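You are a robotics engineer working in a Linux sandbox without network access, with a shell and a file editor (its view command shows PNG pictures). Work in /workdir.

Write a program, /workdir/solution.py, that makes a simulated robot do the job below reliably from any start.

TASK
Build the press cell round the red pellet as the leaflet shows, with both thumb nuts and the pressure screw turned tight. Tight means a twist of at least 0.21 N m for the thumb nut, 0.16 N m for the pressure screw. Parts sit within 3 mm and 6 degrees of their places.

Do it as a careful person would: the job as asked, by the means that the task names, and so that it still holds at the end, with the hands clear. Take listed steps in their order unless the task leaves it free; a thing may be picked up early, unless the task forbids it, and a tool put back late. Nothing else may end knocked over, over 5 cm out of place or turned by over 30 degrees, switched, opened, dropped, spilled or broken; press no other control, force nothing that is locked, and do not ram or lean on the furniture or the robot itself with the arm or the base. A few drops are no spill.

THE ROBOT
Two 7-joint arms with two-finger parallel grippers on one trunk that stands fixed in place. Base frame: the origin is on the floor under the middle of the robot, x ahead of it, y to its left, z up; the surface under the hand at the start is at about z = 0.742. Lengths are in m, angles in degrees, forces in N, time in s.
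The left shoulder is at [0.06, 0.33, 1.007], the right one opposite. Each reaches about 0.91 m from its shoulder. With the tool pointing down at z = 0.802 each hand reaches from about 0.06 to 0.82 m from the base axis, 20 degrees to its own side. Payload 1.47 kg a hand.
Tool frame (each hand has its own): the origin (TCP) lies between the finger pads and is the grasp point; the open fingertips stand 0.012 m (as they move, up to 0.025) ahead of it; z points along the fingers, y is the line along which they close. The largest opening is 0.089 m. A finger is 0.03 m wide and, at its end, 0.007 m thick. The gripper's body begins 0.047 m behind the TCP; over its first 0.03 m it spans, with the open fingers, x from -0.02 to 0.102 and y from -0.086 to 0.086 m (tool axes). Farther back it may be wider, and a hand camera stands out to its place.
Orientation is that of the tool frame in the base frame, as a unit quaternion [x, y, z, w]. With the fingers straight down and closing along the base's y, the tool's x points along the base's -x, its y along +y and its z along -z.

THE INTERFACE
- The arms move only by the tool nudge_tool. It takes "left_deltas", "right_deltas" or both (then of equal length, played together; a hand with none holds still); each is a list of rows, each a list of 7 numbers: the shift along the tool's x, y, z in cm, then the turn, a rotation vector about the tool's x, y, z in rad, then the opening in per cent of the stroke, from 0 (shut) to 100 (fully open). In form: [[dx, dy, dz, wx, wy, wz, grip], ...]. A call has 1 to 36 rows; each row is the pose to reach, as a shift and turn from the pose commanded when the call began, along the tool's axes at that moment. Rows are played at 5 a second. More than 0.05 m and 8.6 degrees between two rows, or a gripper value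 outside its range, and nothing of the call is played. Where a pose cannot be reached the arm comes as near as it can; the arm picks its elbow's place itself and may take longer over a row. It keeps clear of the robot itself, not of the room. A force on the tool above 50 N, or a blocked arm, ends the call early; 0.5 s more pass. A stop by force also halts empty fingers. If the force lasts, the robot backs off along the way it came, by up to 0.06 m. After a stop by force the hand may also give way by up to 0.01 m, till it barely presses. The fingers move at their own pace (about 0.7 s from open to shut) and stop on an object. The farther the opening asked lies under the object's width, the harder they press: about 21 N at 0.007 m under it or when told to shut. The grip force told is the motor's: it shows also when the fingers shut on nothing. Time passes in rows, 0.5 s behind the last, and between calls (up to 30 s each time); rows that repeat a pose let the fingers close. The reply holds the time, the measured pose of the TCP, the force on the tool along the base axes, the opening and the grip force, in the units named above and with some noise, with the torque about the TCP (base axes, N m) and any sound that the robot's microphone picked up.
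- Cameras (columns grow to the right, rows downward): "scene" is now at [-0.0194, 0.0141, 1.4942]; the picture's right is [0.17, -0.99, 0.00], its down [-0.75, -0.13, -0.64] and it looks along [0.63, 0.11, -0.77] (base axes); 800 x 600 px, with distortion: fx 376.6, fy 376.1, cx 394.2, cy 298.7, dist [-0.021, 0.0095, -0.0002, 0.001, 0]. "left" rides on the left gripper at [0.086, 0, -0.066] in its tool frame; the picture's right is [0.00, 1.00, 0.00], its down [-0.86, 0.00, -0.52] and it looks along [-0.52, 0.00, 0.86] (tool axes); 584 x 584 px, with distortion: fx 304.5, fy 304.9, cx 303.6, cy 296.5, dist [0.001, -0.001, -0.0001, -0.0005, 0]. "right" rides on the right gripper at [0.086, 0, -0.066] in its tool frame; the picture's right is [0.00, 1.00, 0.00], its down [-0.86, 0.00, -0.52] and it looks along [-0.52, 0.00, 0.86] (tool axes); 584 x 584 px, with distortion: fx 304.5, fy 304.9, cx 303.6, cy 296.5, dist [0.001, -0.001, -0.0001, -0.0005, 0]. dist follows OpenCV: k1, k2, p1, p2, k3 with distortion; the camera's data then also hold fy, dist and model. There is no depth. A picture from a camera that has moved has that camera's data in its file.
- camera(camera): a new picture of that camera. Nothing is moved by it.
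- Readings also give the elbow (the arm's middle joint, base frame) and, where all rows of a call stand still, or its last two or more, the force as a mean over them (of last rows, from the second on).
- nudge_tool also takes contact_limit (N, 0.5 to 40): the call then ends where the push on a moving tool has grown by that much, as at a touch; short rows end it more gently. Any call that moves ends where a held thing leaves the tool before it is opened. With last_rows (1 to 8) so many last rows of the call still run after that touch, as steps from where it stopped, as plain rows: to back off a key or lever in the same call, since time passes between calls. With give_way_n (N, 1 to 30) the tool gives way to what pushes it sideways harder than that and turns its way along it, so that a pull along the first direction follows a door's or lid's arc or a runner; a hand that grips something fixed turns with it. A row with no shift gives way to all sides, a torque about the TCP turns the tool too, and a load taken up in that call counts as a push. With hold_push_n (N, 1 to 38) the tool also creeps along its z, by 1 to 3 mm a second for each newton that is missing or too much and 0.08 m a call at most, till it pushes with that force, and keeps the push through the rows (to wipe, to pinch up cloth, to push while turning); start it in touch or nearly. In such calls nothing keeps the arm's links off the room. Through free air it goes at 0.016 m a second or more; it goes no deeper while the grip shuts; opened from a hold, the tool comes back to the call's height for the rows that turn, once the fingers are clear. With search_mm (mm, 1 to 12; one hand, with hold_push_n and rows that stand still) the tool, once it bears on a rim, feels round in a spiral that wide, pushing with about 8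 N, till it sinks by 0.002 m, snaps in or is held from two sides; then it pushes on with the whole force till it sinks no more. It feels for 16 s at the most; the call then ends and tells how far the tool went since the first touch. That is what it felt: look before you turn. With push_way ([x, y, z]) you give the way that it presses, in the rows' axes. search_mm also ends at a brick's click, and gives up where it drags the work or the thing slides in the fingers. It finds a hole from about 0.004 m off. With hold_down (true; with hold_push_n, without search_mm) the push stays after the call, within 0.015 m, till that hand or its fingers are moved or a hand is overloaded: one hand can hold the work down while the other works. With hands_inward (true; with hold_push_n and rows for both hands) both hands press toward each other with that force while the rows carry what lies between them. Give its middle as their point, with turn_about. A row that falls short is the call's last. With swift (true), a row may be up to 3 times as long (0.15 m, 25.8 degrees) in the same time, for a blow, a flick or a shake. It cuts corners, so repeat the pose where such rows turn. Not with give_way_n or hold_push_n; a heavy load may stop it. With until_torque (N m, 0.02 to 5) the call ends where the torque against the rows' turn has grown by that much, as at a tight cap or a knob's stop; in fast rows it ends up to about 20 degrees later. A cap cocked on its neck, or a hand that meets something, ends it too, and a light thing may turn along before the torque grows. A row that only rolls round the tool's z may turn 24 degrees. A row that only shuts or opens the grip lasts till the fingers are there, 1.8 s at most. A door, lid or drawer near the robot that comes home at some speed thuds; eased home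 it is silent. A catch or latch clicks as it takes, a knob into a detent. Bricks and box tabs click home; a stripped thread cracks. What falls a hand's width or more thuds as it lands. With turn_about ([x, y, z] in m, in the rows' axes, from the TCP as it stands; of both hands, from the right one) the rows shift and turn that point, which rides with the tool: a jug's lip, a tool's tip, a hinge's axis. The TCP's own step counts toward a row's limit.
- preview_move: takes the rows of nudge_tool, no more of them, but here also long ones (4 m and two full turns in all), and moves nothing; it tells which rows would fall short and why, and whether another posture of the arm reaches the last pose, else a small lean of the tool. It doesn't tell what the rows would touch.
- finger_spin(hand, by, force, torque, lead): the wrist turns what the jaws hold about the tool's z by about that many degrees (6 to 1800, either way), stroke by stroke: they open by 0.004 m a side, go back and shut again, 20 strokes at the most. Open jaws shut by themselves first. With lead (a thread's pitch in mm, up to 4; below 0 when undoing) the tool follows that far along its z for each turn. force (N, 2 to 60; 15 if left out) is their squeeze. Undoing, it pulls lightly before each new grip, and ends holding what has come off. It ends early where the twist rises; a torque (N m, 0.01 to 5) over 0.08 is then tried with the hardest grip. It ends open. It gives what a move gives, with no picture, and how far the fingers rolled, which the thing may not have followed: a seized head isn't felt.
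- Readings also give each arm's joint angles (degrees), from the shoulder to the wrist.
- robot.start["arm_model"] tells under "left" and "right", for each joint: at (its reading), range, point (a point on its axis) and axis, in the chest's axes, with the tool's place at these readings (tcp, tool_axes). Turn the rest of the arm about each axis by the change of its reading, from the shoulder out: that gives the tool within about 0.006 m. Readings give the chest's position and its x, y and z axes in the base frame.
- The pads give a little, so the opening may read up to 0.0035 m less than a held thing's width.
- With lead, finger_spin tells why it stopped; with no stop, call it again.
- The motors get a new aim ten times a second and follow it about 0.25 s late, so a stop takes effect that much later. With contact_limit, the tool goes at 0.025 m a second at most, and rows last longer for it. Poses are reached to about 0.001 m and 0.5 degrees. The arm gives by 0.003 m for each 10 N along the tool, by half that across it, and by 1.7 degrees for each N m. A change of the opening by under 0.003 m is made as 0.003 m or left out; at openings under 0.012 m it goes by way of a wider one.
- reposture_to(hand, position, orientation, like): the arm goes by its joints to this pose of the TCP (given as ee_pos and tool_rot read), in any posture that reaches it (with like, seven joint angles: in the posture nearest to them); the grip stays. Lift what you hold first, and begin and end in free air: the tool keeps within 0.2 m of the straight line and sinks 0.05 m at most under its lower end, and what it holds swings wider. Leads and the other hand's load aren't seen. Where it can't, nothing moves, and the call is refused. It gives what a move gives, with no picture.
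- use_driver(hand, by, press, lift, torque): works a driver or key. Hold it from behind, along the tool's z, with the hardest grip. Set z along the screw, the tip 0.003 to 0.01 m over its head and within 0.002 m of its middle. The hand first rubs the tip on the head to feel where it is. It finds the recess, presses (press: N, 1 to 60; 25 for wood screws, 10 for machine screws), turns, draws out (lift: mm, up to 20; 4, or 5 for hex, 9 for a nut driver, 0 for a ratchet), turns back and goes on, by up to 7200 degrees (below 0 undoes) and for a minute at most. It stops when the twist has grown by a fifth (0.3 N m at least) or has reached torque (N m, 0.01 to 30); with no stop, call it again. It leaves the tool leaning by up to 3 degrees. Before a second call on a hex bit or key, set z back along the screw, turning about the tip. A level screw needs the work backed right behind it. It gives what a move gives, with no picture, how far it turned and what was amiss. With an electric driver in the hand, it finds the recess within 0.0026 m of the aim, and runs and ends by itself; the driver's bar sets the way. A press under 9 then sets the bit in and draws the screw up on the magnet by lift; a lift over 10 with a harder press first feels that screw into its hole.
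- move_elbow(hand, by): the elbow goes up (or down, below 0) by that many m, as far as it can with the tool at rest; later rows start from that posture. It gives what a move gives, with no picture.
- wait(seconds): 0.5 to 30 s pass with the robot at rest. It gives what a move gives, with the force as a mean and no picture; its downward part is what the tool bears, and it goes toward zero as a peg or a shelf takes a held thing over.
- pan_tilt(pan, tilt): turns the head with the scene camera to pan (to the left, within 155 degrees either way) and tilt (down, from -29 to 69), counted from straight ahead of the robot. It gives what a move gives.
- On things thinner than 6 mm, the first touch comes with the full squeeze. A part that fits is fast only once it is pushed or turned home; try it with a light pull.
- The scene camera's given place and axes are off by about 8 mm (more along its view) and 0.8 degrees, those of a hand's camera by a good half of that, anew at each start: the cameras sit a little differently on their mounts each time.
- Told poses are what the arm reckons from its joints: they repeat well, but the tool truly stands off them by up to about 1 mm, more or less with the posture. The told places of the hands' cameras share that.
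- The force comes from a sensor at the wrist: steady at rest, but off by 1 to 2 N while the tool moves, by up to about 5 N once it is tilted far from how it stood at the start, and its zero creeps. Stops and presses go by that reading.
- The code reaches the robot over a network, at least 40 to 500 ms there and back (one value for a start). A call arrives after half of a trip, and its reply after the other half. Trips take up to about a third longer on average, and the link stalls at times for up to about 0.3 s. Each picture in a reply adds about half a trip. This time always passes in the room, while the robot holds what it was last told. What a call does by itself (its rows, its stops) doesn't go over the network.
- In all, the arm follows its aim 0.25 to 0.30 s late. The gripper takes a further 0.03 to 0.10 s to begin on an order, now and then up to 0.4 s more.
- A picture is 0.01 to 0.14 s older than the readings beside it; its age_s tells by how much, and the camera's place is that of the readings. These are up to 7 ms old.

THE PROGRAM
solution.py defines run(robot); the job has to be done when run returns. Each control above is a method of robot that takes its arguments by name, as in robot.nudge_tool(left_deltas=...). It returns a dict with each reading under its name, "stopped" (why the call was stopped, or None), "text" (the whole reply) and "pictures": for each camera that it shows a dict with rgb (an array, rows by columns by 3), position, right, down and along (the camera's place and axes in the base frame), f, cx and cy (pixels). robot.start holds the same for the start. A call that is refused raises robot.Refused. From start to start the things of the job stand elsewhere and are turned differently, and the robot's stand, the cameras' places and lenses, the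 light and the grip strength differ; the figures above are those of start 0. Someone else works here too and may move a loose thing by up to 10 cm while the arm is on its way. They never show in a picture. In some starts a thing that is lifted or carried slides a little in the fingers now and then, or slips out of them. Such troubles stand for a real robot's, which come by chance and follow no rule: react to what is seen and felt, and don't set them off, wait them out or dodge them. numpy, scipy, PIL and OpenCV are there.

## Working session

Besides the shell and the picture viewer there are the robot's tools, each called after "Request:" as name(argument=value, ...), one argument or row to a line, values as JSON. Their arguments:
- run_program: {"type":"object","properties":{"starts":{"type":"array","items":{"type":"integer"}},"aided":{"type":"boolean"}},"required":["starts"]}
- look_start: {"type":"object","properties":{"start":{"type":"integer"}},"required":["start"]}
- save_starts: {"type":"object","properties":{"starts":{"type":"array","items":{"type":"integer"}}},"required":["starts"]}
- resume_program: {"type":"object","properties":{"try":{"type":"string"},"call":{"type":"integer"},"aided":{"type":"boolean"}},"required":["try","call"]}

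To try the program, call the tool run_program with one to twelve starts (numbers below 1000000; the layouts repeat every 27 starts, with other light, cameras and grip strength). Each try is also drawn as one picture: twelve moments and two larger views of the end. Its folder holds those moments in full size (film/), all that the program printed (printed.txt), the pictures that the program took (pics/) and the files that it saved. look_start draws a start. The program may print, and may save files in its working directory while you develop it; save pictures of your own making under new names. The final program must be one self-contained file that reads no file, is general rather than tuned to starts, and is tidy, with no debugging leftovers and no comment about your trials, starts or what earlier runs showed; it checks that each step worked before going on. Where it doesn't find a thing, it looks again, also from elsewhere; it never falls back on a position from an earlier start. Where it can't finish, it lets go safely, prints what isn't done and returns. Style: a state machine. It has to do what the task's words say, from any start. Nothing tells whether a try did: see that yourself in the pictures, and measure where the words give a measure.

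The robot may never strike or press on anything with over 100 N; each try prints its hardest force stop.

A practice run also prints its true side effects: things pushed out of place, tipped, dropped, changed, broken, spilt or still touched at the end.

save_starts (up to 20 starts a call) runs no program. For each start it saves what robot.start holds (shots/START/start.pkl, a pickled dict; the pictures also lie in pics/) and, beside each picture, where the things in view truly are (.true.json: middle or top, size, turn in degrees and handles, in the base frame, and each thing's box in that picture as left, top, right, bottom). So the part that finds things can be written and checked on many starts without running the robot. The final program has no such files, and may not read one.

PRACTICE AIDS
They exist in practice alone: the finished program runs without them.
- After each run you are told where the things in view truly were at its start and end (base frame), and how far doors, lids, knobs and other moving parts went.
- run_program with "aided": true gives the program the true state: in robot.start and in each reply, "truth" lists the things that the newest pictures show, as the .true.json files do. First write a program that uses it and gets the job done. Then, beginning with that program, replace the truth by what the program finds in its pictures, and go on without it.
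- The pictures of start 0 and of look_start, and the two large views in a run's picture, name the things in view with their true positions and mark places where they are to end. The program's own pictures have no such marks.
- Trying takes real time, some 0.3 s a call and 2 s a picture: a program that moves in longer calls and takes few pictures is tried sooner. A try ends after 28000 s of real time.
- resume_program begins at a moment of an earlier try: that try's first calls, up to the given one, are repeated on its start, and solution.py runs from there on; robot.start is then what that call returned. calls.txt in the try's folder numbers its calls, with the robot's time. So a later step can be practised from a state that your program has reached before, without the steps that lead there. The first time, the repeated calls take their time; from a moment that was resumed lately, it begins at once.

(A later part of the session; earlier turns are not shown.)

```bash
cd /workdir && wc -l dev/p*.py && cat dev/p1_vision.py
```

```text
  420 dev/p1_vision.py
  314 dev/p2_parts.py
  211 dev/p3_arm.py
  610 dev/p4_job.py
  145 dev/p9_dev.py
   14 dev/per.py
 1714 total
"""Builds the press cell round the red pellet, as a state machine.

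Each hand camera is calibrated on its own fingers.  Things are found and
measured by fitting their outlines to the pictures, set down by touch, and
checked in a new picture before the next step of the leaflet begins.
Lengths are in m, except in the tables of shapes, which are in mm.
"""
from collections import Counter
from contextlib import suppress
from copy import copy
from dataclasses import dataclass
from itertools import product

import cv2
import numpy as np
from scipy.spatial.transform import Rotation

MM = 0.001
UP = np.array([0.0, 0.0, 1.0])
BENCH_Z = 0.742
TRAY_FLOOR, TRAY_RIM = 0.0037, 0.011


# ------------------------------------------------------------------ geometry

def turn(vector_deg):
    return Rotation.from_rotvec(np.radians(vector_deg)).as_matrix()


def heading(deg):
    return np.array([np.cos(np.radians(deg)), np.sin(np.radians(deg)), 0.0])


def bearing(vector):
    return float(np.degrees(np.arctan2(vector[1], vector[0])))


def wrapped(deg, period=360.0):
    return (deg + period / 2) % period - period / 2


def apart(a, b):
    """The level distance between two points."""
    return float(np.hypot(a[0] - b[0], a[1] - b[1]))


def at_height(point, z):
    return np.array([point[0], point[1], z])


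@dataclass
class Pose:
    pos: np.ndarray
    rot: np.ndarray

    @staticmethod
    def upright(pos, yaw=0.0):
        return Pose(np.array(pos, float), turn(UP * yaw))

    @property
    def yaw(self):
        return bearing(self.rot[:, 0])

    @property
    def tilt(self):
        return float(np.degrees(np.arccos(self.rot[2, 2].clip(-1, 1))))

    def outer(self, points):
        return np.asarray(points) @ self.rot.T + self.pos

    def inner(self, points):
        return (np.asarray(points) - self.pos) @ self.rot

    def inverse(self):
        return Pose(-self.rot.T @ self.pos, self.rot.T)

    def __matmul__(self, other):
        return Pose(self.outer(other.pos), self.rot @ other.rot)

    def moved(self, step):
        """Shifted (mm) and turned (degrees) along its own axes."""
        return self @ Pose(step[:3] * MM, turn(step[3:]))


def rays_hit_box(points, eye, box):
    """Whether the lines from the points to the eye pass through the box."""
    ray = eye - points
    ray = np.where(np.abs(ray) < 1e-9, 1e-9, ray)
    a, b = (box[0::2] - points) / ray, (box[1::2] - points) / ray
    return np.minimum(a, b).max(-1).clip(0) < np.maximum(a, b).min(-1).clip(max=1)


def rays_hit_tube(points, eye, tube):
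    x, bore, radius, foot, top = tube
    ray, start = eye - points, points[:, :2] - [x, 0.0]
    rise = np.where(np.abs(ray[:, 2]) < 1e-9, 1e-9, ray[:, 2])
    a, b = (foot - points[:, 2]) / rise, (top - points[:, 2]) / rise
    first, last = np.minimum(a, b).clip(0), np.maximum(a, b).clip(max=1)
    nearest = -(start * ray[:, :2]).sum(1) / ((ray[:, :2] ** 2).sum(1) + 1e-12)
    spans = [np.hypot(*(start + t[:, None] * ray[:, :2]).T)
             for t in (first, last, np.clip(nearest, first, last))]
    return (first < last) & (spans[2] < radius) & (np.maximum(spans[0], spans[1]) > bore)


class Shape:
    """A part's body and edges, from the middle of its underside.

    tubes: (x, bore radius, radius, foot, top); rims: round edges that show from
    above (x, radius, z); hems: those lower down; slab: (half length, half width, foot, top).
    """
    SKIN = 0.4 * MM

    def __init__(self, tubes, rims, hems=(), slab=None):
        self.tubes = np.array(tubes) * MM
        self.rims = np.array(rims) * MM
        self.rings = np.array([*rims, *hems]) * MM
        self.slab = None if slab is None else np.array(slab) * MM

    def hides(self, points, eye):
        hidden = np.zeros(len(points), bool)
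        for tube in self.tubes:
            skin = self.SKIN * np.array([0, tube[1] > 0, -1, 1, -1])
            hidden |= rays_hit_tube(points, eye, tube + skin)
        if self.slab is not None:
            length, width, foot, top = self.slab + self.SKIN * np.array([-1, -1, 1, -1])
            hidden |= rays_hit_box(points, eye, np.array([-length, length, -width, width, foot, top]))
        return hidden

    def outline(self, eye):
        """Points and directions of the edges that face the eye."""
        points, ways = [], []

        def line(a, b, spacing):
            a, b = np.array(a), np.array(b)
            count = max(2, int(np.linalg.norm(b - a) / spacing))
            points.append(np.linspace(a, b, count))
            ways.append(np.tile((b - a) / np.linalg.norm(b - a), (count, 1)))

        for x, radius, z in self.rings:
            angles = np.linspace(0, 2 * np.pi, int(16 + 2400 * radius), endpoint=False)
            cos, sin = np.cos(angles), np.sin(angles)
            points.append(np.c_[x + radius * cos, radius * sin, z + 0 * cos])
            ways.append(np.c_[-sin, cos, 0 * cos])
        for x, _, radius, foot, top in self.tubes:
            span = np.hypot(eye[0] - x, eye[1])
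            if span > 2 * radius and (top - foot) * span > 0.003 * np.linalg.norm(eye):
                for side in (1, -1):
                    angle = np.arctan2(eye[1], eye[0] - x) + side * np.arccos(radius / span)
                    rim = [x + radius * np.cos(angle), radius * np.sin(angle)]
                    line(rim + [foot + 1.5 * MM], rim + [top - 1.5 * MM], 0.0015 + (top - foot) / 40)
        if self.slab is not None:
            length, width, foot, top = self.slab
            corner = 7 * MM
            for z in (foot, top):
                for side in (1, -1):
                    line([corner - length, side * width, z], [length - corner, side * width, z], 0.004)
                    line([side * length, corner - width, z], [side * length, width - corner, z], 0.002)
        points, ways = np.vstack(points), np.vstack(ways)
        shown = ~self.hides(points, eye)
        return points[shown], ways[shown]


# ------------------------------------------------------- the hand and its camera

STROKE = 0.089
CAMERA_MOUNT = Pose(np.array([0.086, 0.0, -0.066]),
                    turn([0, -31.15, 0]) @ turn([0, 0, 90]))

# Straight edges of one finger's outline (mm, from its pad with the jaws open),
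# each with the number of points that are measured on it.
FINGER_EDGES = [((-14.3, 0.0, -19.3), (-14.3, 0.0, 7.7), 14),
                ((-10.8, 0.05, 12.2), (11.2, 0.05, 12.2), 10),
                ((15.5, 2.5, 11.75), (15.5, 5.5, 11.75), 3),
                ((16.25, 6.9, 9.7), (16.25, 6.9, -1.3), 6),
                ((8.25, 13.9, -0.3), (8.25, 13.9, -19.3), 10),
                ((8.65, 19.5, -32.9), (8.65, 29.0, -42.4), 8)]
FINGER_BOXES = np.array([(-16, 17, -0.6, 8, -28, 13), (-10, 10, 0, 15, -40, 4),
                         (-13, 14, 2, 21, -48, -22), (-13, 14, 8, 44, -62, -35)]) * MM
PALM_BOX = np.array([-22, 22, -56, 56, -150, -45]) * MM


def finger_advance(width):
    """How far the fingers stand ahead of where they are when fully open."""
    return np.sqrt(0.055 ** 2 - (width / 2 - 0.009) ** 2) - 0.04204


def tip_ahead(width):
    return 0.012 + finger_advance(width)


def finger_outline(width):
    points, ways = [], []
    for side in (1, -1):
        for a, b, count in FINGER_EDGES:
            line = np.linspace(a, b, count) * MM + [0, width / 2, finger_advance(width)]
            way = (line[-1] - line[0]) / np.linalg.norm(line[-1] - line[0])
            points.append(line * [1, side, 1])
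            ways.append(np.tile(way * [side, 1, side], (count, 1)))
    return np.vstack(points), np.vstack(ways)


def hand_boxes(width):
    boxes = FINGER_BOXES + np.repeat([0, width / 2, finger_advance(width)], 2)
    return [PALM_BOX, *boxes, *(boxes[:, [0, 1, 3, 2, 4, 5]] * [1, 1, -1, -1, 1, 1])]


def sample(image, pixels, how=cv2.INTER_LINEAR):
    flat = pixels.reshape(1, -1, 2).astype(np.float32)
    parts = [cv2.remap(image, flat[:, i:i + 30000], None, how, borderMode=cv2.BORDER_REPLICATE)
             for i in range(0, flat.shape[1], 30000)]
    return np.concatenate(parts, 1).reshape(*pixels.shape[:-1], -1)


class Picture:
    """A hand camera's picture, with the place of the tool and of the camera."""

    def __init__(self, shot, tcp, width, mount):
        self.rgb = shot["rgb"].astype(np.float32)
        self.lens = (shot["f"], shot.get("fy", shot["f"]), shot["cx"], shot["cy"],
                     *shot.get("dist", [0] * 5))
        axes = Rotation.from_matrix(np.c_[shot["right"], shot["down"], shot["along"]]).as_matrix()
        self.tool = Pose(np.array(tcp, float), axes @ CAMERA_MOUNT.rot.T)
        self.camera = self.tool @ mount
        self.width = width
        self.smooth = cv2.GaussianBlur(self.rgb, (0, 0), 0.7)
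        steps = np.linalg.norm(self.smooth[:, 1:] - self.smooth[:, :-1], axis=2)
        self.grain = max(0.8, float(np.median(steps)))
        self.covers = []

    def bare(self):
        picture = copy(self)
        picture.covers = []
        return picture

    def behind(self, things):
        """The same picture, with these things (shape, pose) known to hide what lies behind them."""
        picture = copy(self)
        picture.covers = self.covers + things
        return picture

    def to_pixels(self, points):
        """From the camera's own axes to pixels."""
        fx, fy, cx, cy, k1, k2, p1, p2, k3 = self.lens
        depth = np.maximum(points[..., 2], 0.01)
        x, y = (points[..., 0] / depth).clip(-3, 3), (points[..., 1] / depth).clip(-3, 3)
        r2 = x * x + y * y
        scale = 1 + r2 * (k1 + r2 * (k2 + r2 * k3))
        return np.stack([cx + fx * (x * scale + 2 * p1 * x * y + p2 * (r2 + 2 * x * x)),
                         cy + fy * (y * scale + 2 * p2 * x * y + p1 * (r2 + 2 * y * y))], -1)

    def project(self, points):
        return self.to_pixels(self.camera.inner(points))

    def colours(self, points):
        return sample(self.smooth, self.project(points))

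    def shows(self, points):
        """Which points are in the picture, and behind neither the hand nor a known thing."""
        pixels = self.project(points)
        shown = ((pixels > 5) & (pixels < np.array(self.rgb.shape[1::-1]) - 6)).all(1)
        local, eye = self.tool.inner(points), self.tool.inner(self.camera.pos)
        for box in hand_boxes(self.width):
            shown &= ~rays_hit_box(local, eye, box)
        for shape, pose in self.covers:
            shown &= ~shape.hides(pose.inner(points), pose.inner(self.camera.pos))
        return shown

    def trace(self, shape, pose):
        """The points of a thing's outline that are in view, with their pixels and normals; and their share."""
        points, ways = shape.outline(pose.inner(self.camera.pos))
        shown = self.shows(pose.outer(points))
        pixels, normals = with_normals(lambda p: self.project(pose.outer(p)), points[shown], ways[shown])
        return points[shown], pixels, normals, shown.mean()

    def edges(self, pixels, normals, reach, brightening=False):
        """The offset and strength of the likeliest edge across each outline point."""
        across = np.arange(-reach - 1.5, reach + 1.51, 0.5)
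        along = normals[:, ::-1] * [1, -1]
        grid = (pixels[:, None, None] + across[:, None, None] * normals[:, None, None]
                + np.array([-1.0, 0.0, 1.0])[:, None] * along[:, None, None])
        profile = sample(self.rgb, grid, cv2.INTER_CUBIC).mean(2)
        step = profile[:, 2:] - profile[:, :-2]
        size = step.mean(2) if brightening else np.linalg.norm(step, axis=2)
        before, here, after, across = size[:, :-2], size[:, 1:-1], size[:, 2:], across[2:-2]
        peaks = here * ((here >= before) & (here > after))
        pick = np.arange(len(pixels)), np.argmax(peaks * np.exp(-0.7 * (across / reach) ** 2), 1)
        bend = np.minimum(before[pick] - 2 * here[pick] + after[pick], -1e-6)
        return across[pick[1]] + (0.25 * (before[pick] - after[pick]) / bend).clip(-0.5, 0.5), peaks[pick]

    def agreement(self, pixels, normals):
        """For each outline point, from -1 to 1: whether an edge runs along it."""
        along = normals[:, ::-1] * [1, -1]
        power = [((sample(self.smooth, pixels + way) - sample(self.smooth, pixels - way)) ** 2).sum(1)
                 for way in (0.8 * normals, 0.8 * along)]
        return (power[0] - 3 * power[1]) / (power[0] + 3 * power[1] + (4 * self.grain) ** 2)

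    def edge_maps(self, count):
        """For so many directions, round half a turn: how much of an edge faces that way near each pixel."""
        dy, dx = np.gradient(self.smooth, axis=(0, 1))
        total = (dx * dx + dy * dy).sum(2)
        across = [((cos * dx + sin * dy) ** 2).sum(2) for cos, sin, _ in map(heading, np.arange(count) * 180 / count)]
        shares = ((4 * np.array(across) - 3 * total) / (total + (4 * self.grain) ** 2)).clip(0)
        return np.array([cv2.GaussianBlur(share, (0, 0), 2) for share in shares])


def with_normals(project, points, ways):
    pixels = project(points)
    along = project(points + 0.1 * MM * ways) - pixels
    along /= np.linalg.norm(along, axis=1, keepdims=True) + 1e-12
    return pixels, along[:, ::-1] * [1, -1]


def robust_step(residuals, values, spread, scale, rounds=4):
    """Least squares that discounts outliers; spread is how far each value may be from zero."""
    values, free = values.copy(), np.flatnonzero(spread)
    base = residuals(values)
    slopes = np.stack([(residuals(values + 0.01 * np.eye(len(values))[i]) - base) / 0.01 for i in free], 1)
    step = np.zeros(len(free))
    for k in range(rounds):
        weights = 1 / (1 + ((base + slopes @ step) / (scale * (2 if k == 0 else 1))) ** 2)
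        prior = 1 / spread[free] ** 2
        step = -np.linalg.solve(slopes.T @ (slopes * weights[:, None]) + np.diag(prior),
                                slopes.T @ (weights * base) + prior * values[free])
    values[free] += step
    return values


def calibrate(pictures):
    """The camera's true mount, from the fingers' outline; and the share of it that fits."""
    shifts = np.stack(np.meshgrid(*[np.arange(-20, 20.1, 1.25)] * 3), -1).reshape(-1, 3)
    votes = np.zeros(len(shifts))
    for picture in pictures:
        points, ways = finger_outline(picture.width)
        _, normals = with_normals(lambda p: picture.to_pixels(CAMERA_MOUNT.inner(p)), points, ways)
        pixels = picture.to_pixels(CAMERA_MOUNT.inner(points) - shifts[:, None] * MM)
        light = np.log(8 + picture.smooth.mean(2))
        contrast = sample(light, pixels + 3 * normals) - sample(light, pixels - 3 * normals)
        votes += contrast.clip(-0.4, 0.4).mean((1, 2))
    mounts = []
    for _ in range(5):
        best = shifts[np.argmax(votes)]
        mounts.append(refine_mount(pictures, best))
        votes[np.linalg.norm(shifts - best, axis=1) < 4] = -np.inf
    return max(mounts, key=lambda mount: mount[1])


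def refine_mount(pictures, shift):
    values = np.r_[shift, np.zeros(3 + len(pictures))]
    spread = np.r_[[25.0] * 3, [2.0] * 3, [0.6] * len(pictures)]

    def outline(values, i):
        mount = CAMERA_MOUNT.moved(values[:6])
        return with_normals(lambda p: pictures[i].to_pixels(mount.inner(p)),
                            *finger_outline(pictures[i].width + values[6 + i] * MM))

    for reach in (7, 5, 4, 3, 2, 2):
        found = []
        for i, picture in enumerate(pictures):
            pixels, normals = outline(values, i)
            offsets, strength = picture.edges(pixels, normals, reach, brightening=True)
            found.append((pixels + offsets[:, None] * normals, normals, strength > 2 * picture.grain))

        def misses(values):
            return np.concatenate([((outline(values, i)[0] - marks) * normals).sum(1)[clear]
                                   for i, (marks, normals, clear) in enumerate(found)])

        values = robust_step(misses, values, spread, reach / 5)
    return CAMERA_MOUNT.moved(values[:6]), np.sum(np.abs(misses(values)) < 0.6) / (len(pixels) * len(pictures))


# --------------------------------------------------------------- measuring things

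@dataclass
class Match:
    pose: Pose
    score: float  # how well the picture's edges follow the outline, up to 1
    share: float  # how much of the outline is in view


def fit(pictures, shape, guess, spread, reaches=(4, 2.5, 1.5)):
    """Fits a shape's outline to pictures.

    spread: how far the pose may differ from the guess along (mm) and about
    (degrees) its own axes; a zero holds that value.
    """
    spread = np.array(spread, float)
    values = np.zeros(6)
    for reach in reaches:
        found = []
        for picture in pictures:
            points, pixels, normals, _ = picture.trace(shape, guess.moved(values))
            if len(points) >= 8:
                offsets, strength = picture.edges(pixels, normals, reach)
                clear = strength > 3 * picture.grain
                found.append((picture, points[clear], (pixels + offsets[:, None] * normals)[clear], normals[clear]))
        if sum(len(entry[1]) for entry in found) < 8:
            return Match(guess, 0.0, 0.0)

        def misses(values):
            pose = guess.moved(values)
            return np.concatenate([((picture.project(pose.outer(points)) - marks) * normals).sum(1)
                                   for picture, points, marks, normals in found])

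        values = robust_step(misses, values, spread / 2, reach / 2.5)
    pose = guess.moved(values)
    views = [(picture, *picture.trace(shape, pose)) for picture in pictures]
    votes = [picture.agreement(pixels, normals) for picture, points, pixels, normals, _ in views if len(points)]
    return Match(pose, float(np.concatenate(votes).mean()) if votes else 0.0, max(view[4] for view in views))


def evidence(pictures, shape, pose, toll=0.35):
    """How many pixels of an outline run along the pictures' edges, less a toll on every pixel of it."""
    total = 0.0
    for picture in pictures:
        _, pixels, normals, _ = picture.trace(shape, pose)
        if len(pixels) > 1:
            votes = np.max([picture.agreement(pixels + off * normals, normals) for off in (-1, 0, 1)], 0)
            steps = np.linalg.norm(np.diff(pixels, axis=0, append=np.inf), axis=1)
            total += (votes - toll) @ np.minimum(steps, np.roll(steps, 1)).clip(max=6)
    return total
```

```bash
cd /workdir && cat dev/p2_parts.py
```

```text
# ------------------------------------------------------------------- the parts

# Colours as (log R/G, log B/G, log G) against the bench mat, each with its tolerance.
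WHITE = [((0.29, 0.13, 0.60), (0.14, 0.14, 0.35))]
STEEL = [((0.29, 0.13, 0.25), (0.14, 0.14, 0.75))]
BLACK = [((0.29, 0.13, -1.05), (0.20, 0.20, 0.80))]
BEIGE = [((0.42, -0.15, 0.18), (0.17, 0.17, 0.45))]
BRASS = [((0.50, -0.60, 0.10), (0.22, 0.40, 0.70)), ((0.30, -0.05, 0.75), (0.14, 0.30, 0.30))]
BLUE = [((-0.08, 0.60, -0.42), (0.30, 0.25, 0.65))]
RED = [((1.10, -0.15, -0.70), (0.45, 0.35, 0.65))]


@dataclass(eq=False)
class Kind:
    name: str
    shape: Shape
    tints: list
    face: tuple  # inner radius, radius and height of the upper face that bears the tint
    span: float  # the width that the jaws take
    grip: float  # where the fingertips go, over the underside
    rest: float = 3.7  # the underside's height over the bench, as it lies ready
    merit: float = 0.25  # how well a picture must match to show it
    clarity: float = 0.45  # the same, for its outline alone, when it has tumbled
    below: tuple = ()  # further tubes, which only show when it has tumbled
    reversible: bool = False

    def __post_init__(self):
        tubes = [*self.below, *(self.shape.tubes / MM).round(1)]
        rings = Counter((0, r, z) for _, bore, radius, foot, top in tubes for r in (bore, radius) for z in (foot, top))
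        self.solid = Shape(tubes, [ring for ring, count in rings.items() if ring[1] and count == 1])
        _, _, radius, foot, top = max(self.shape.tubes, key=lambda tube: tube[2] * (tube[4] - tube[3]))
        self.girth, self.waist = 2 * radius, foot + 0.6 * (top - foot)  # where it is taken when it has tumbled
        self.face = np.array(self.face) * MM
        self.span, self.grip, self.rest = self.span * MM, self.grip * MM, self.rest * MM
        self.height = self.shape.tubes[:, 4].max()
        self.round = self.shape.slab is None


POSTS = (-70, 70)
FRAME = Kind("frame",
             Shape([(x, 0, 7, 14.7, 105.7) for x in POSTS] + [(x, 0, 4, 105.7, 133.7) for x in POSTS],
                   [(0, 19, 14.2)] + [(x, 6.8, 105.7) for x in POSTS] + [(x, 3.5, 133.7) for x in POSTS],
                   slab=(90, 36, 0.7, 14.7)),
             STEEL, face=(0, 0, 14.7), span=14.5, grip=70, rest=0)
LOWER_INSULATOR = Kind("white insulator",
                       Shape([(0, 0, 18, 0, 7), (0, 13.5, 18, 7, 12.6)],
                             [(0, 18, 12.6), (0, 13.5, 12.1)], [(0, 18, 0.2)]),
                       WHITE, face=(13.5, 18, 12.6), span=36, grip=5.5, clarity=0.65)
ANVIL = Kind("steel anvil",
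             Shape([(0, 0, 12.9, 0, 10.3), (0, 0, 6.3, 10.3, 26.2)],
                   [(0, 5.6, 26.1), (0, 12.7, 10.1)], [(0, 12.9, 0), (0, 6.4, 11.1)]),
             STEEL, face=(0, 12.7, 10.5), span=12.7, grip=13.5, merit=0.1)
SLEEVE = Kind("beige sleeve",
              Shape([(0, 7, 17, 0, 3.2), (0, 7, 12.3, 3.2, 32.6)],
                    [(0, 12.3, 32.3), (0, 6.7, 31.8)], [(0, 17, 3.2), (0, 17, 0)]),
              BEIGE, face=(7, 12, 32.6), span=24, grip=14)
JACKET = Kind("blue jacket",
              Shape([(0, 13, 18.9, 0, 22.8)], [(0, 18.9, 22.8), (0, 13, 22)], [(0, 18.8, 0)]),
              BLUE, face=(13, 18.9, 22.8), span=36.7, grip=7, reversible=True)
PELLET = Kind("red pellet", Shape([(0, 0, 6.4, 0, 8.6)], [(0, 6.4, 8.6)], [(0, 6.4, 0.2)]),
              RED, face=(0, 6.4, 8.6), span=12.8, grip=4, clarity=0.55, below=((0, 0, 6.4, -1.4, 0),), reversible=True)
PLUNGER = Kind("brass plunger",
               Shape([(0, 0, 12.9, 18.3, 29.5), (0, 0, 6.3, 0, 18.3)],
                     [(0, 13, 29.2)], [(0, 13, 18.8), (0, 6.2, 0)]),
               BRASS, face=(0, 12.8, 29.2), span=26, grip=18)
UPPER_INSULATOR = Kind("black insulator",
                       Shape([(0, 13.5, 18, 0, 5), (0, 0, 18, 5, 12.6)],
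                             [(0, 17.9, 12.3), (0, 8.9, 13.2)], [(0, 17.8, 0)]),
                       BLACK, face=(8.9, 17.9, 12.6), span=36, grip=4.5)
BRIDGE = Kind("blue bridge",
              Shape([(0, 5, 11, 12, 17.5)],
                    [(0, 11, 17.5), (0, 5.3, 16)] + [(x, 4.6, 11.5) for x in POSTS],
                    slab=(86, 16, 0, 11.8)),
              BLUE, face=(0, 0, 11.8), span=32, grip=2)
WASHER = Kind("washer", Shape([(0, 5, 10.7, 0, 3.6)], [(0, 10.6, 3.6), (0, 5, 3.2)]),
              STEEL, face=(5, 10.6, 3.6), span=21.4, grip=-4, rest=10.7, merit=0.1, reversible=True)
PEG = Shape([(0, 0, 7, -7, 0)], [(0, 6.8, 0)], [(0, 7, -7)])  # what a washer lies ready on
NUT = Kind("thumb nut", Shape([(0, 4.6, 13.7, 5, 14.6)], [(0, 13.4, 14.6), (0, 4.6, 14.3)], [(0, 13.7, 5)]),
           BRASS, face=(4.6, 13.4, 14.6), span=27.2, grip=5, below=((0, 4.6, 9, 0, 5),))
SCREW = Kind("pressure screw",
             Shape([(0, 0, 16.6, 36, 49.6), (0, 0, 4.8, 0, 36)], [(0, 16.8, 49.2)], [(0, 16.5, 36)]),
             BLACK, face=(0, 16.5, 49.6), span=33.2, grip=36)
TWINS = {ANVIL: WASHER, PLUNGER: NUT, UPPER_INSULATOR: SCREW}  # alike in colour and girth


# --------------------------------------------------------------- finding things

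def tint(colours):
    logs = np.log(colours + 4)
    return np.stack([logs[..., 0] - logs[..., 1], logs[..., 2] - logs[..., 1], logs[..., 1]], -1)


def mat_tint(pictures):
    colours = np.vstack([picture.smooth[::4, ::4].reshape(-1, 3) for picture in pictures])
    red, green, blue = colours.T
    return tint(np.median(colours[(green > 1.15 * red) & (green > 1.03 * blue) & (green > 30)], 0))


def likeness(colours, tints, mat):
    seen = tint(colours) - mat
    return np.max([1 / (1 + (((seen - middle) / tolerance) ** 2).sum(-1) ** 2) for middle, tolerance in tints], 0)


def stencil(radius, pitch):
    ticks = np.arange(-int(radius / pitch) - 2, int(radius / pitch) + 3) * pitch
    return np.meshgrid(ticks, ticks)


def weighted_mean(image, weights, pattern=1.0):
    kernel = (pattern * weights / weights.sum()).astype(np.float32)
    return cv2.filter2D(image.astype(np.float32), -1, kernel, borderType=cv2.BORDER_CONSTANT)


def rim_votes(colours, radius, grain, pitch):
    """For each place in a plan view, how much of a circle round it is an edge."""
    x, y = stencil(radius, pitch)
    rim, twice = (1 - np.abs(np.hypot(x, y) - radius) / pitch).clip(0), 2 * np.arctan2(y, x)
    dy, dx = np.gradient(colours, axis=(0, 1))
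    xx, yy, xy = (dx * dx).sum(2), (dy * dy).sum(2), (dx * dy).sum(2)
    power = xx + yy + (1.5 * grain) ** 2
    return (weighted_mean((xx - yy) / power, rim, np.cos(twice))
            + weighted_mean(2 * xy / power, rim, np.sin(twice))).clip(0.001)


def slab_votes(alike, shown, kind, pitch):
    """For each place in a plan view, how well a slab of that colour fits there, and at which yaw."""
    length, width = kind.shape.slab[:2]
    x, y = stencil(np.hypot(length, width) + 0.02, pitch)
    yaws, votes = np.arange(0, 180, 3), []
    for yaw in yaws:
        cos, sin, _ = heading(yaw)
        beyond = np.maximum(np.abs(x * cos + y * sin) - length, np.abs(y * cos - x * sin) - width)
        inside, border = 1.0 * (beyond < 0), 1.0 * ((beyond > 0) & (beyond < 0.014))
        votes.append(weighted_mean(np.where(shown, alike, 0.4), inside) - weighted_mean(alike * shown, border))
    return np.max(votes, 0), yaws[np.argmax(votes, 0)]


def spot(picture, kind, mat, around, reach):
    """Where the picture shows things of this kind near a place and at its height, the likeliest first.

    What lies in line with a known thing is left out.
    """
    pitch, margin = (1.0 * MM, 0.02) if kind.round else (2.5 * MM, 0.1)
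    x, y = stencil(reach + margin, pitch)
    foot = np.stack([around[0] + x, around[1] + y, np.full(x.shape, around[2])], -1)
    inner, radius, face_z = kind.face
    eye, sparse = picture.camera.pos, foot[::2, ::2] + face_z * UP
    sparse = eye + (sparse - eye) * (eye[2] - BENCH_Z) / (eye[2] - sparse[..., 2:])
    shown = picture.shows(sparse.reshape(-1, 3)).reshape(sparse.shape[:2])
    shown = cv2.resize(shown.astype(np.uint8), x.shape, interpolation=cv2.INTER_NEAREST)
    alike = likeness(picture.colours(foot + face_z * UP), kind.tints, mat)
    if kind.round:
        spans = np.hypot(*stencil(radius, pitch))
        rims = [rim_votes(picture.colours(foot + z * UP), r, picture.grain, pitch) for _, r, z in kind.shape.rims]
        votes = np.prod(rims, 0) ** (1 / len(rims)) * weighted_mean(
            alike * shown, 1.0 * ((spans > inner + pitch / 2) & (spans < radius - pitch / 2)))
        yaws, spread, reaches = 0 * x, (4, 4, 0, 0, 0, 0), (3, 2, 1.5)
    else:
        votes, yaws = slab_votes(alike, shown, kind, pitch)
        spread, reaches = (10, 10, 0, 0, 0, 6), (8, 6, 4, 2.5, 1.5)
    found = []
    for _ in range(5):
        best = np.unravel_index(np.argmax(votes), votes.shape)
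        if votes[best] < 0.15:
            break
        match = fit([picture], kind.shape, Pose.upright(foot[best], yaws[best]), spread, reaches)
        found.append((votes[best] * match.score * match.share, match.pose))
        votes[np.hypot(x - x[best], y - y[best]) < margin] = 0
    return [pose for merit, pose in sorted(found, key=lambda entry: -entry[0]) if merit > kind.merit]


def spot_colour(picture, kind, mat, around, reach):
    """Where the picture shows patches of this kind's colour and size near a place, the likeliest first."""
    pitch, radius = 1.5 * MM, kind.girth / 2
    x, y = stencil(reach, pitch)
    plan = np.stack([around[0] + x, around[1] + y, np.full(x.shape, BENCH_Z + TRAY_FLOOR + 0.8 * radius)], -1)
    shown = picture.shows(plan.reshape(-1, 3)).reshape(x.shape)
    alike = likeness(picture.colours(plan), kind.tints[:1], mat) * shown
    spans = np.hypot(*stencil(2.5 * radius, pitch)) / radius
    votes = weighted_mean(alike, 1.0 * (spans < 0.8)) - weighted_mean(alike, 1.0 * (np.abs(spans - 2) < 0.5))
    found = []
    while votes.max() > 0.4 and len(found) < 3:
        best = np.unravel_index(np.argmax(votes), votes.shape)
        found.append(Pose.upright(at_height(plan[best], BENCH_Z + kind.rest)))
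        votes[np.hypot(x - x[best], y - y[best]) < 2 * radius] = 0
    return found


def on_mat(picture, mat, points):
    return np.abs(tint(picture.colours(points)) - mat)[..., :2].max(-1) < 0.14


def floor_near(pictures, mat, pos, radius):
    """The height of what a part stands on: the bench where the mat shows round it, else a tray."""
    ring = np.array([at_height(pos, BENCH_Z) + (radius + 0.008) * heading(angle) for angle in range(0, 360, 10)])
    return BENCH_Z + TRAY_FLOOR * (np.mean([on_mat(picture, mat, ring) for picture in pictures]) < 0.4)


def rims_near(pictures, kind, mat, pose):
    """Where the mat gives way to a tray's rim, or to some other thing, near a part."""
    (x, y), waist = stencil(0.045, 1.5 * MM), pose.outer(kind.waist * UP)
    plan = np.stack([waist[0] + x, waist[1] + y, np.full(x.shape, BENCH_Z + TRAY_RIM / 2)], -1)
    brush, free, taken = np.ones((3, 3), np.uint8), np.zeros(x.shape, bool), np.zeros(x.shape, bool)
    for picture in (picture.behind([(kind.solid, pose)]) for picture in pictures):
        shown = cv2.erode(picture.shows(plan.reshape(-1, 3)).reshape(x.shape).astype(np.uint8), brush, iterations=2)
        bare = cv2.medianBlur(on_mat(picture, mat, plan).astype(np.uint8), 5)
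        free, taken = free | (shown & bare > 0), taken | (shown > bare)
    border = taken & ~free & (cv2.dilate(free.astype(np.uint8), brush) > 0)
    return plan[border][::2]


def measure_loose(pictures, kind, mat, guess):
    """Measures a part that stands near a guessed place: on its rest, on a tray's floor or on the bench."""
    spread = (4, 4, 4, 0, 0, 0 if kind.round else 3)
    drops = {0.0, TRAY_FLOOR - kind.rest, -kind.rest}
    match = max((fit(pictures, kind.shape, Pose(guess.pos + drop * UP, guess.rot), spread, (6, 4, 2.5, 1.5))
                 for drop in drops), key=lambda found: found.score)
    pos = match.pose.pos
    floors = floor_near(pictures, mat, pos, kind.span / 2) + np.array([0.0, kind.rest - TRAY_FLOOR])
    gaps = np.abs(floors - pos[2] - MM)
    if gaps.min() < 4 * MM:
        pos[2] = floors[np.argmin(gaps)]
    return match


def is_lookalike(pictures, kind, mat, guess, score):
    """Whether what stands near a guessed place matches an empty peg or a twin, rather than a part of this kind."""
    if kind is WASHER:
        return fit(pictures, PEG, guess, (4, 4, 4, 0, 0, 0)).score > max(0.3, 0.7 * score)
    twin = TWINS.get(kind)
    poses = spot(pictures[-1], twin, mat, at_height(guess.pos, BENCH_Z + twin.rest), 0.02) if twin else []
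    matches = (measure_loose(pictures, twin, mat, pose) for pose in poses)
    return any(match.score > max(0.5, score) and apart(match.pose.pos, guess.pos) < 0.02 for match in matches)


def measure_tumbled(pictures, kind, mat, around, standing):
    """The pose of a round part near a place, its axis in any direction, if that clearly beats the standing match."""
    shape, count = kind.solid, 12
    maps = [picture.edge_maps(count) for picture in pictures]
    x, y = stencil(0.02, 2 * MM)
    shifts = np.stack([x, y, 0 * x], -1).reshape(-1, 1, 3)
    belts = np.array([(foot + top) / 2 * UP + 0.6 * radius * heading(angle)
                      for _, _, radius, foot, top in shape.tubes for angle in range(0, 360, 45)])

    def sag(tilt):
        """How far the part's lowest point lies under the middle of its underside."""
        cos, sin, _ = heading(tilt)
        return (shape.rings[:, 1] * sin - shape.rings[:, 2] * cos).max()

    def best_shift(pose):
        edges = []
        for picture, edge_map in zip(pictures, maps):
            _, pixels, normals, _ = picture.trace(shape, pose)
            pixels = pixels + picture.project(pose.pos + shifts) - picture.project(pose.pos)
            u, v = np.rint(pixels).astype(int).clip(0, np.array(edge_map.shape[:0:-1]) - 1).T
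            ways = np.rint(np.arctan2(normals[:, 1], normals[:, 0]) * count / np.pi).astype(int) % count
            edges.append(edge_map[ways[:, None], v, u])
        colours = np.array([picture.colours(pose.outer(belts) + shifts) for picture in pictures])
        votes = likeness(colours, kind.tints, mat).mean((0, 2)) * np.vstack(edges).sum(0)
        return Pose(pose.pos + shifts[np.argmax(votes), 0], pose.rot)

    best, merit = None, evidence(pictures, shape, fit(pictures, shape, standing.pose, (4, 4, 4, 0, 0, 0)).pose)
    handicap = np.clip(300 * (standing.score - 0.4), 25, 70)  # a slight tilt always fits a little better than none
    for tilt in (0, 18, 36, 54, 72, 90) + (() if kind.reversible else (108, 144, 180)):
        for angle in np.linspace(0, 360, max(1, int(24 * heading(tilt)[1])), endpoint=False):
            rot = turn(tilt * heading(angle))
            foot = at_height(around - kind.waist * rot[:, 2], BENCH_Z + TRAY_FLOOR / 2 + sag(tilt))
            pose = fit(pictures, shape, best_shift(Pose(foot, rot)), (6, 6, 6, 20, 20, 0), (6, 4, 3, 2, 1.5)).pose
            worth = evidence(pictures, shape, pose) - handicap * (pose.tilt < 60)
            if pose.pos[2] - sag(pose.tilt) > BENCH_Z - 4.5 * MM and worth > merit:
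                best, merit = pose, worth
    return best if best and evidence(pictures, shape, best, kind.clarity) > 0 else None


def measure_seated(pictures, kind, place, rise):
    """Measures a part at its place, or caught higher up on its way there if that fits clearly better."""
    def match(height):
        guess = Pose(place.pos + height * UP, place.rot)
        return fit(pictures, kind.shape, guess, (2, 2, 3, 0, 0, 0 if kind.round else 1))

    seated = match(0.0)
    caught = max(map(match, np.arange(3.5 * MM, rise + 3.5 * MM, 3.5 * MM)), key=lambda found: found.score)
    return caught if caught.score > seated.score + 0.12 else seated


def pellet_share(pictures, mat, place):
    """How much of the pellet's face shows red at its place, down in the bore, where it has no outline."""
    _, radius, z = PELLET.face
    x, y = stencil(radius, 0.5 * MM)
    points = place.outer(np.stack([x, y, z + 0 * x], -1)[np.hypot(x, y) < radius - MM])
    colours = np.vstack([picture.colours(points)[picture.shows(points)] for picture in pictures])
    return float(np.sum(tint(colours)[:, 0] - mat[0] > 0.85) / max(len(colours), 20))


def measure_held(picture, kind, held):
    """Measures a part in the fingers; it has left the pose that it had only if that fits clearly better."""
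    def match(pose, play):
        spread = (0.3, 0.3, play, 0, 0 if kind.round else play, 0)
        return fit([picture], kind.shape, picture.tool @ pose, spread, (3, 2, 1.5))

    pads = Pose.upright([0, 0, tip_ahead(kind.span) - 4 * MM])
    changes = [Pose.upright([0, 0, down * MM]) for down in (-4, -2, 2, 3.5, 5, 6.5, 8, 10, 12)]
    if not kind.round:
        changes += [pads.moved(np.array([0, 0, 0, 0, lean, 0])) @ pads.inverse() for lean in (-12, -8, -4, 4, 8, 12)]
    same = match(held, 1.5)
    other = max((match(change @ held, 1.5) for change in changes), key=lambda found: found.score)
    return other if other.score > same.score + 0.12 else same


def lean_of(held):
    """How far a held part is turned about the line between the pads."""
    return float(np.degrees(np.arctan2(-held.rot[0, 2], -held.rot[2, 2])))
```

```bash
cd /workdir && cat dev/p3_arm.py
```

```text
# -------------------------------------------------------------------- the arms

DOWN = np.diag([-1.0, 1.0, -1.0])
TRAVEL_Z = 0.935
LOOK_Z = 0.86
BODY_BOXES = np.array([(-22, 22, -80, 80, -150, -47), (0, 104, -18, 18, -150, -47),
                       (-120, 50, -60, 60, -300, -190)]) * MM
CAMERA_TIP = np.array([104, 0, -47]) * MM
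FINGERTIPS = np.array([(-15, 0, 24), (15, 0, 24), (0, 0, -20)]) * MM
TRIMS = (np.array(list(product(*[(0, -1, 1, -2, 2)] * 3, *[(0, -1, 1)] * 3)))
         * np.repeat([MM, np.radians(0.5)], 3))
STILL = Pose.upright([0, 0, 0])


class Slipped(Exception):
    """The jaws no longer hold their load."""


def lean_and_yaw(rot):
    """A tool's orientation as a yaw about the vertical, then a lean (a rotation vector)."""
    axis = np.cross(-UP, rot[:, 2])
    sine = np.linalg.norm(axis)
    lean = axis * np.degrees(np.arctan2(sine, -rot[2, 2])) / max(sine, 1e-9)
    return lean, bearing(-turn(-lean) @ rot[:, 0])


def clearance(tool, width, obstacles):
    """The least level gap between the hand and upright cylinders (x, y, radius, top)."""
    boxes, gap = np.array([*hand_boxes(width), *BODY_BOXES]), np.inf
    for x, y, radius, top in obstacles:
        axis = tool.inner([(x, y, z) for z in np.linspace(BENCH_Z, top, 8)])
        nearest = tool.outer(axis[:, None].clip(boxes[:, 0::2], boxes[:, 1::2]))
        spans = np.hypot(*(nearest[nearest[..., 2] < top + 0.003, :2] - [x, y]).T)
        gap = min(gap, spans.min(initial=np.inf) - radius)
    return gap


class Arm:
    """One arm with its hand and camera.

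    The hand's yaw is counted as a swivel from the arm's own direction, where
    the wrist has its stop; moves never turn it through there.
    """
    SPAN = 0.637
    HAND = (0.076, 0.247)  # how far the TCP lies outward of and under the wrist
    SWIVELS = np.arange(30, 331, 3)
    POSTURE = [25, 10, 0, 120, 0, 60, -90]

    def __init__(self, robot, side):
        self.robot, self.side = robot, side
        self.sign = 1 if side == "left" else -1
        self.shoulder = np.array([0.06, 0.33 * self.sign, 1.007])
        self.home = np.array([0.46, 0.33 * self.sign, 0.97])
        self.mount, self.mat, self.opening = CAMERA_MOUNT, None, STROKE
        self.load = None  # the width of what the jaws hold
        self.note(robot.start)

    def note(self, reply):
        self.reply = reply
        self.pose = Pose(np.array(self.reading("ee_pos")), Rotation.from_quat(self.reading("tool_rot")).as_matrix())
        self.width, self.twist = self.reading("grip_width"), self.reading("ft_torque")[2]
        if self.load and self.width < self.load - 3 * MM:
            self.load = None
            raise Slipped
        return reply

    def reading(self, name):
        return self.reply[f"{self.side}_{name}"]

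    @property
    def yaw(self):
        return lean_and_yaw(self.pose.rot)[1]

    def azimuth(self, pos):
        return bearing(pos - self.shoulder)

    def swivel(self, pos, yaw):
        return (yaw - self.azimuth(pos)) % 360

    def sideways(self, pos, swivel=90):
        """A yaw with the camera on the side toward the other arm."""
        return self.azimuth(pos) + self.sign * swivel

    def overreach(self, pos, lean):
        """By how much the arm is too short for the hand to stand at a place with this lean."""
        wrist = pos + turn(lean) @ (self.HAND[1] * UP - self.HAND[0] * heading(self.azimuth(pos)))
        return max(0.0, np.linalg.norm(wrist - self.shoulder) - self.SPAN)

    def lean_for(self, pos):
        """The least outward lean, as a rotation vector, with which the hand reaches a place."""
        leans = np.outer(range(30), np.cross(heading(self.azimuth(pos)), UP))
        return next((lean for lean in leans if not self.overreach(pos, lean)), leans[-1])

    def stance(self, pos, yaw, pitch=0.0):
        """The hand pointing down, or pitched so that its camera rises."""
        return Pose(pos, turn(self.lean_for(pos)) @ turn(UP * yaw) @ DOWN @ turn([0, pitch, 0]))

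    def play(self, steps, **options):
        """Plays poses given in the tool's axes; tells why they were stopped, if they were."""
        rows = [[*map(float, 100 * step.pos), *map(float, Rotation.from_matrix(step.rot).as_rotvec()),
                 float(np.clip(100 * self.opening / STROKE, 0, 100))] for step in steps]
        return self.note(self.robot.nudge_tool(**{self.side + "_deltas": rows}, **options))["stopped"]

    def move(self, goal, stride=0.035, **options):
        """Goes straight to a pose, starting and stopping softly."""
        while True:
            ends = []
            for pose in (self.pose, goal):
                lean, yaw = lean_and_yaw(pose.rot)
                ends.append(np.r_[pose.pos, lean, self.swivel(pose.pos, yaw)])
            change = ends[1] - ends[0]
            angle = np.linalg.norm(change[3:6]) + abs(change[6]) + 150 * apart(goal.pos, self.pose.pos)
            count = int(np.ceil(1.3 * max(np.linalg.norm(change[:3]) / stride, angle / 7.5, 0.1)))
            shares = np.arange(1, count + 1) / count
            shares -= 0.3 * np.sin(2 * np.pi * shares) / (2 * np.pi)
            path = [Pose(at[:3], turn(at[3:6]) @ turn(UP * (at[6] + self.azimuth(at[:3]))) @ DOWN)
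                    for at in ends[0] + shares[:36, None] * change]
            stopped = self.play([self.pose.inverse() @ pose for pose in path], **options)
            if stopped or count <= 36 or np.linalg.norm(self.pose.pos - path[-1].pos) > 0.02:
                return stopped

    def settle(self, goal, marks=FINGERTIPS):
        """Goes to a pose, then trims it for the marks (points in the tool's axes) to stand right.

        The arm moves in whole steps along and about the base's axes, so a
        slight lean serves as the fine adjustment.  Tells whether it got there.
        """
        self.move(goal)
        for slack in (0.2 * MM, 0.45 * MM):
            levers = marks @ self.pose.rot.T
            misses = (self.pose.pos + levers - goal.outer(marks)
                      + TRIMS[:, None, :3] + np.cross(TRIMS[:, None, 3:], levers))
            skews = Rotation.from_matrix(self.pose.rot @ goal.rot.T).as_rotvec() + TRIMS[:, 3:]
            costs = (((misses * [1, 1, 0.3]) ** 2).sum(2).mean(1) + ((0.025 * skews) ** 2).sum(1)
                     + slack ** 2 * TRIMS.any(1))
            trim = TRIMS[np.argmin(costs)]
            if not trim.any():
                break
            local = trim.reshape(2, 3) @ self.pose.rot
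            self.play([Pose(local[0], turn(np.degrees(local[1])))] * 2)
        return np.linalg.norm(self.pose.pos - goal.pos) < 2.5 * MM

    def shift(self, by, stride=0.035, **options):
        return self.move(Pose(self.pose.pos + by, self.pose.rot), stride, **options)

    def rise(self, z):
        if z > self.pose.pos[2] + MM:
            self.move(self.stance(at_height(self.pose.pos, z), self.yaw))

    def travel(self, pos, yaw, over=TRAVEL_Z):
        """Goes up, across above everything on the bench, and down."""
        if apart(pos, self.pose.pos) > 0.012:
            self.rise(over)
            self.move(self.stance(at_height(pos, max(over, pos[2])), yaw))
        if np.linalg.norm(pos - self.pose.pos) > 2 * MM or abs(wrapped(yaw - self.yaw)) > 1:
            self.move(self.stance(pos, yaw))

    def feel(self, by, limit=3.0, pace=1.0 * MM):
        """Moves slowly until it touches something; tells whether it did."""
        count = int(np.clip(np.linalg.norm(by) / pace, 2, 36))
        way = self.pose.rot.T @ by
        return bool(self.play([Pose.upright(way * (i + 1) / count) for i in range(count)], contact_limit=limit))

    def jaws(self, opening):
        self.opening, self.load = min(opening, STROKE), None
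        self.play([STILL] * 3)

    def take(self, span):
        """Shuts the jaws; tells whether they hold something of that width."""
        self.jaws(0)
        if abs(self.width - span) < 2.5 * MM:
            self.load = self.width
        return self.load is not None

    def roll(self, degrees, rows):
        self.play([Pose.upright([0, 0, 0], degrees * (i + 1) / rows) for i in range(rows)])

    def spin(self, degrees, torque, pitch):
        """Runs a thread along, stroke by stroke; tells whether the twist rose to the torque, and how far it turned."""
        self.load = None
        reply = self.note(self.robot.finger_spin(hand=self.side, by=float(degrees), force=20, torque=torque,
                                                 lead=float(pitch / MM)))
        self.opening = self.width
        return "torque asked" in (reply["stopped"] or ""), abs(reply.get("fingers rolled", degrees))

    def look(self):
        shot = self.robot.camera(camera=self.side)["pictures"][self.side]
        return Picture(shot, self.pose.pos, self.width, self.mount)

    def take_posture(self):
        """Goes home in the posture from which the whole bench is reached smoothly."""
        goal = self.stance(self.home, self.sideways(self.home))
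        self.note(self.robot.reposture_to(hand=self.side, position=goal.pos.tolist(), like=self.POSTURE,
                                          orientation=Rotation.from_matrix(goal.rot).as_quat().tolist()))

    def park(self):
        aside = self.home + [-0.03, 0.09 * self.sign, 0]
        self.travel(aside, self.sideways(aside))

    def calibrate_camera(self):
        """Tells whether the fingers' outline was found."""
        pictures = []
        for opening in (STROKE, 0.05, 0.02):
            self.jaws(opening)
            pictures.append(self.look())
        self.jaws(STROKE)
        self.mount, share = calibrate(pictures)
        self.mat = mat_tint(pictures)
        return share > 0.65
```

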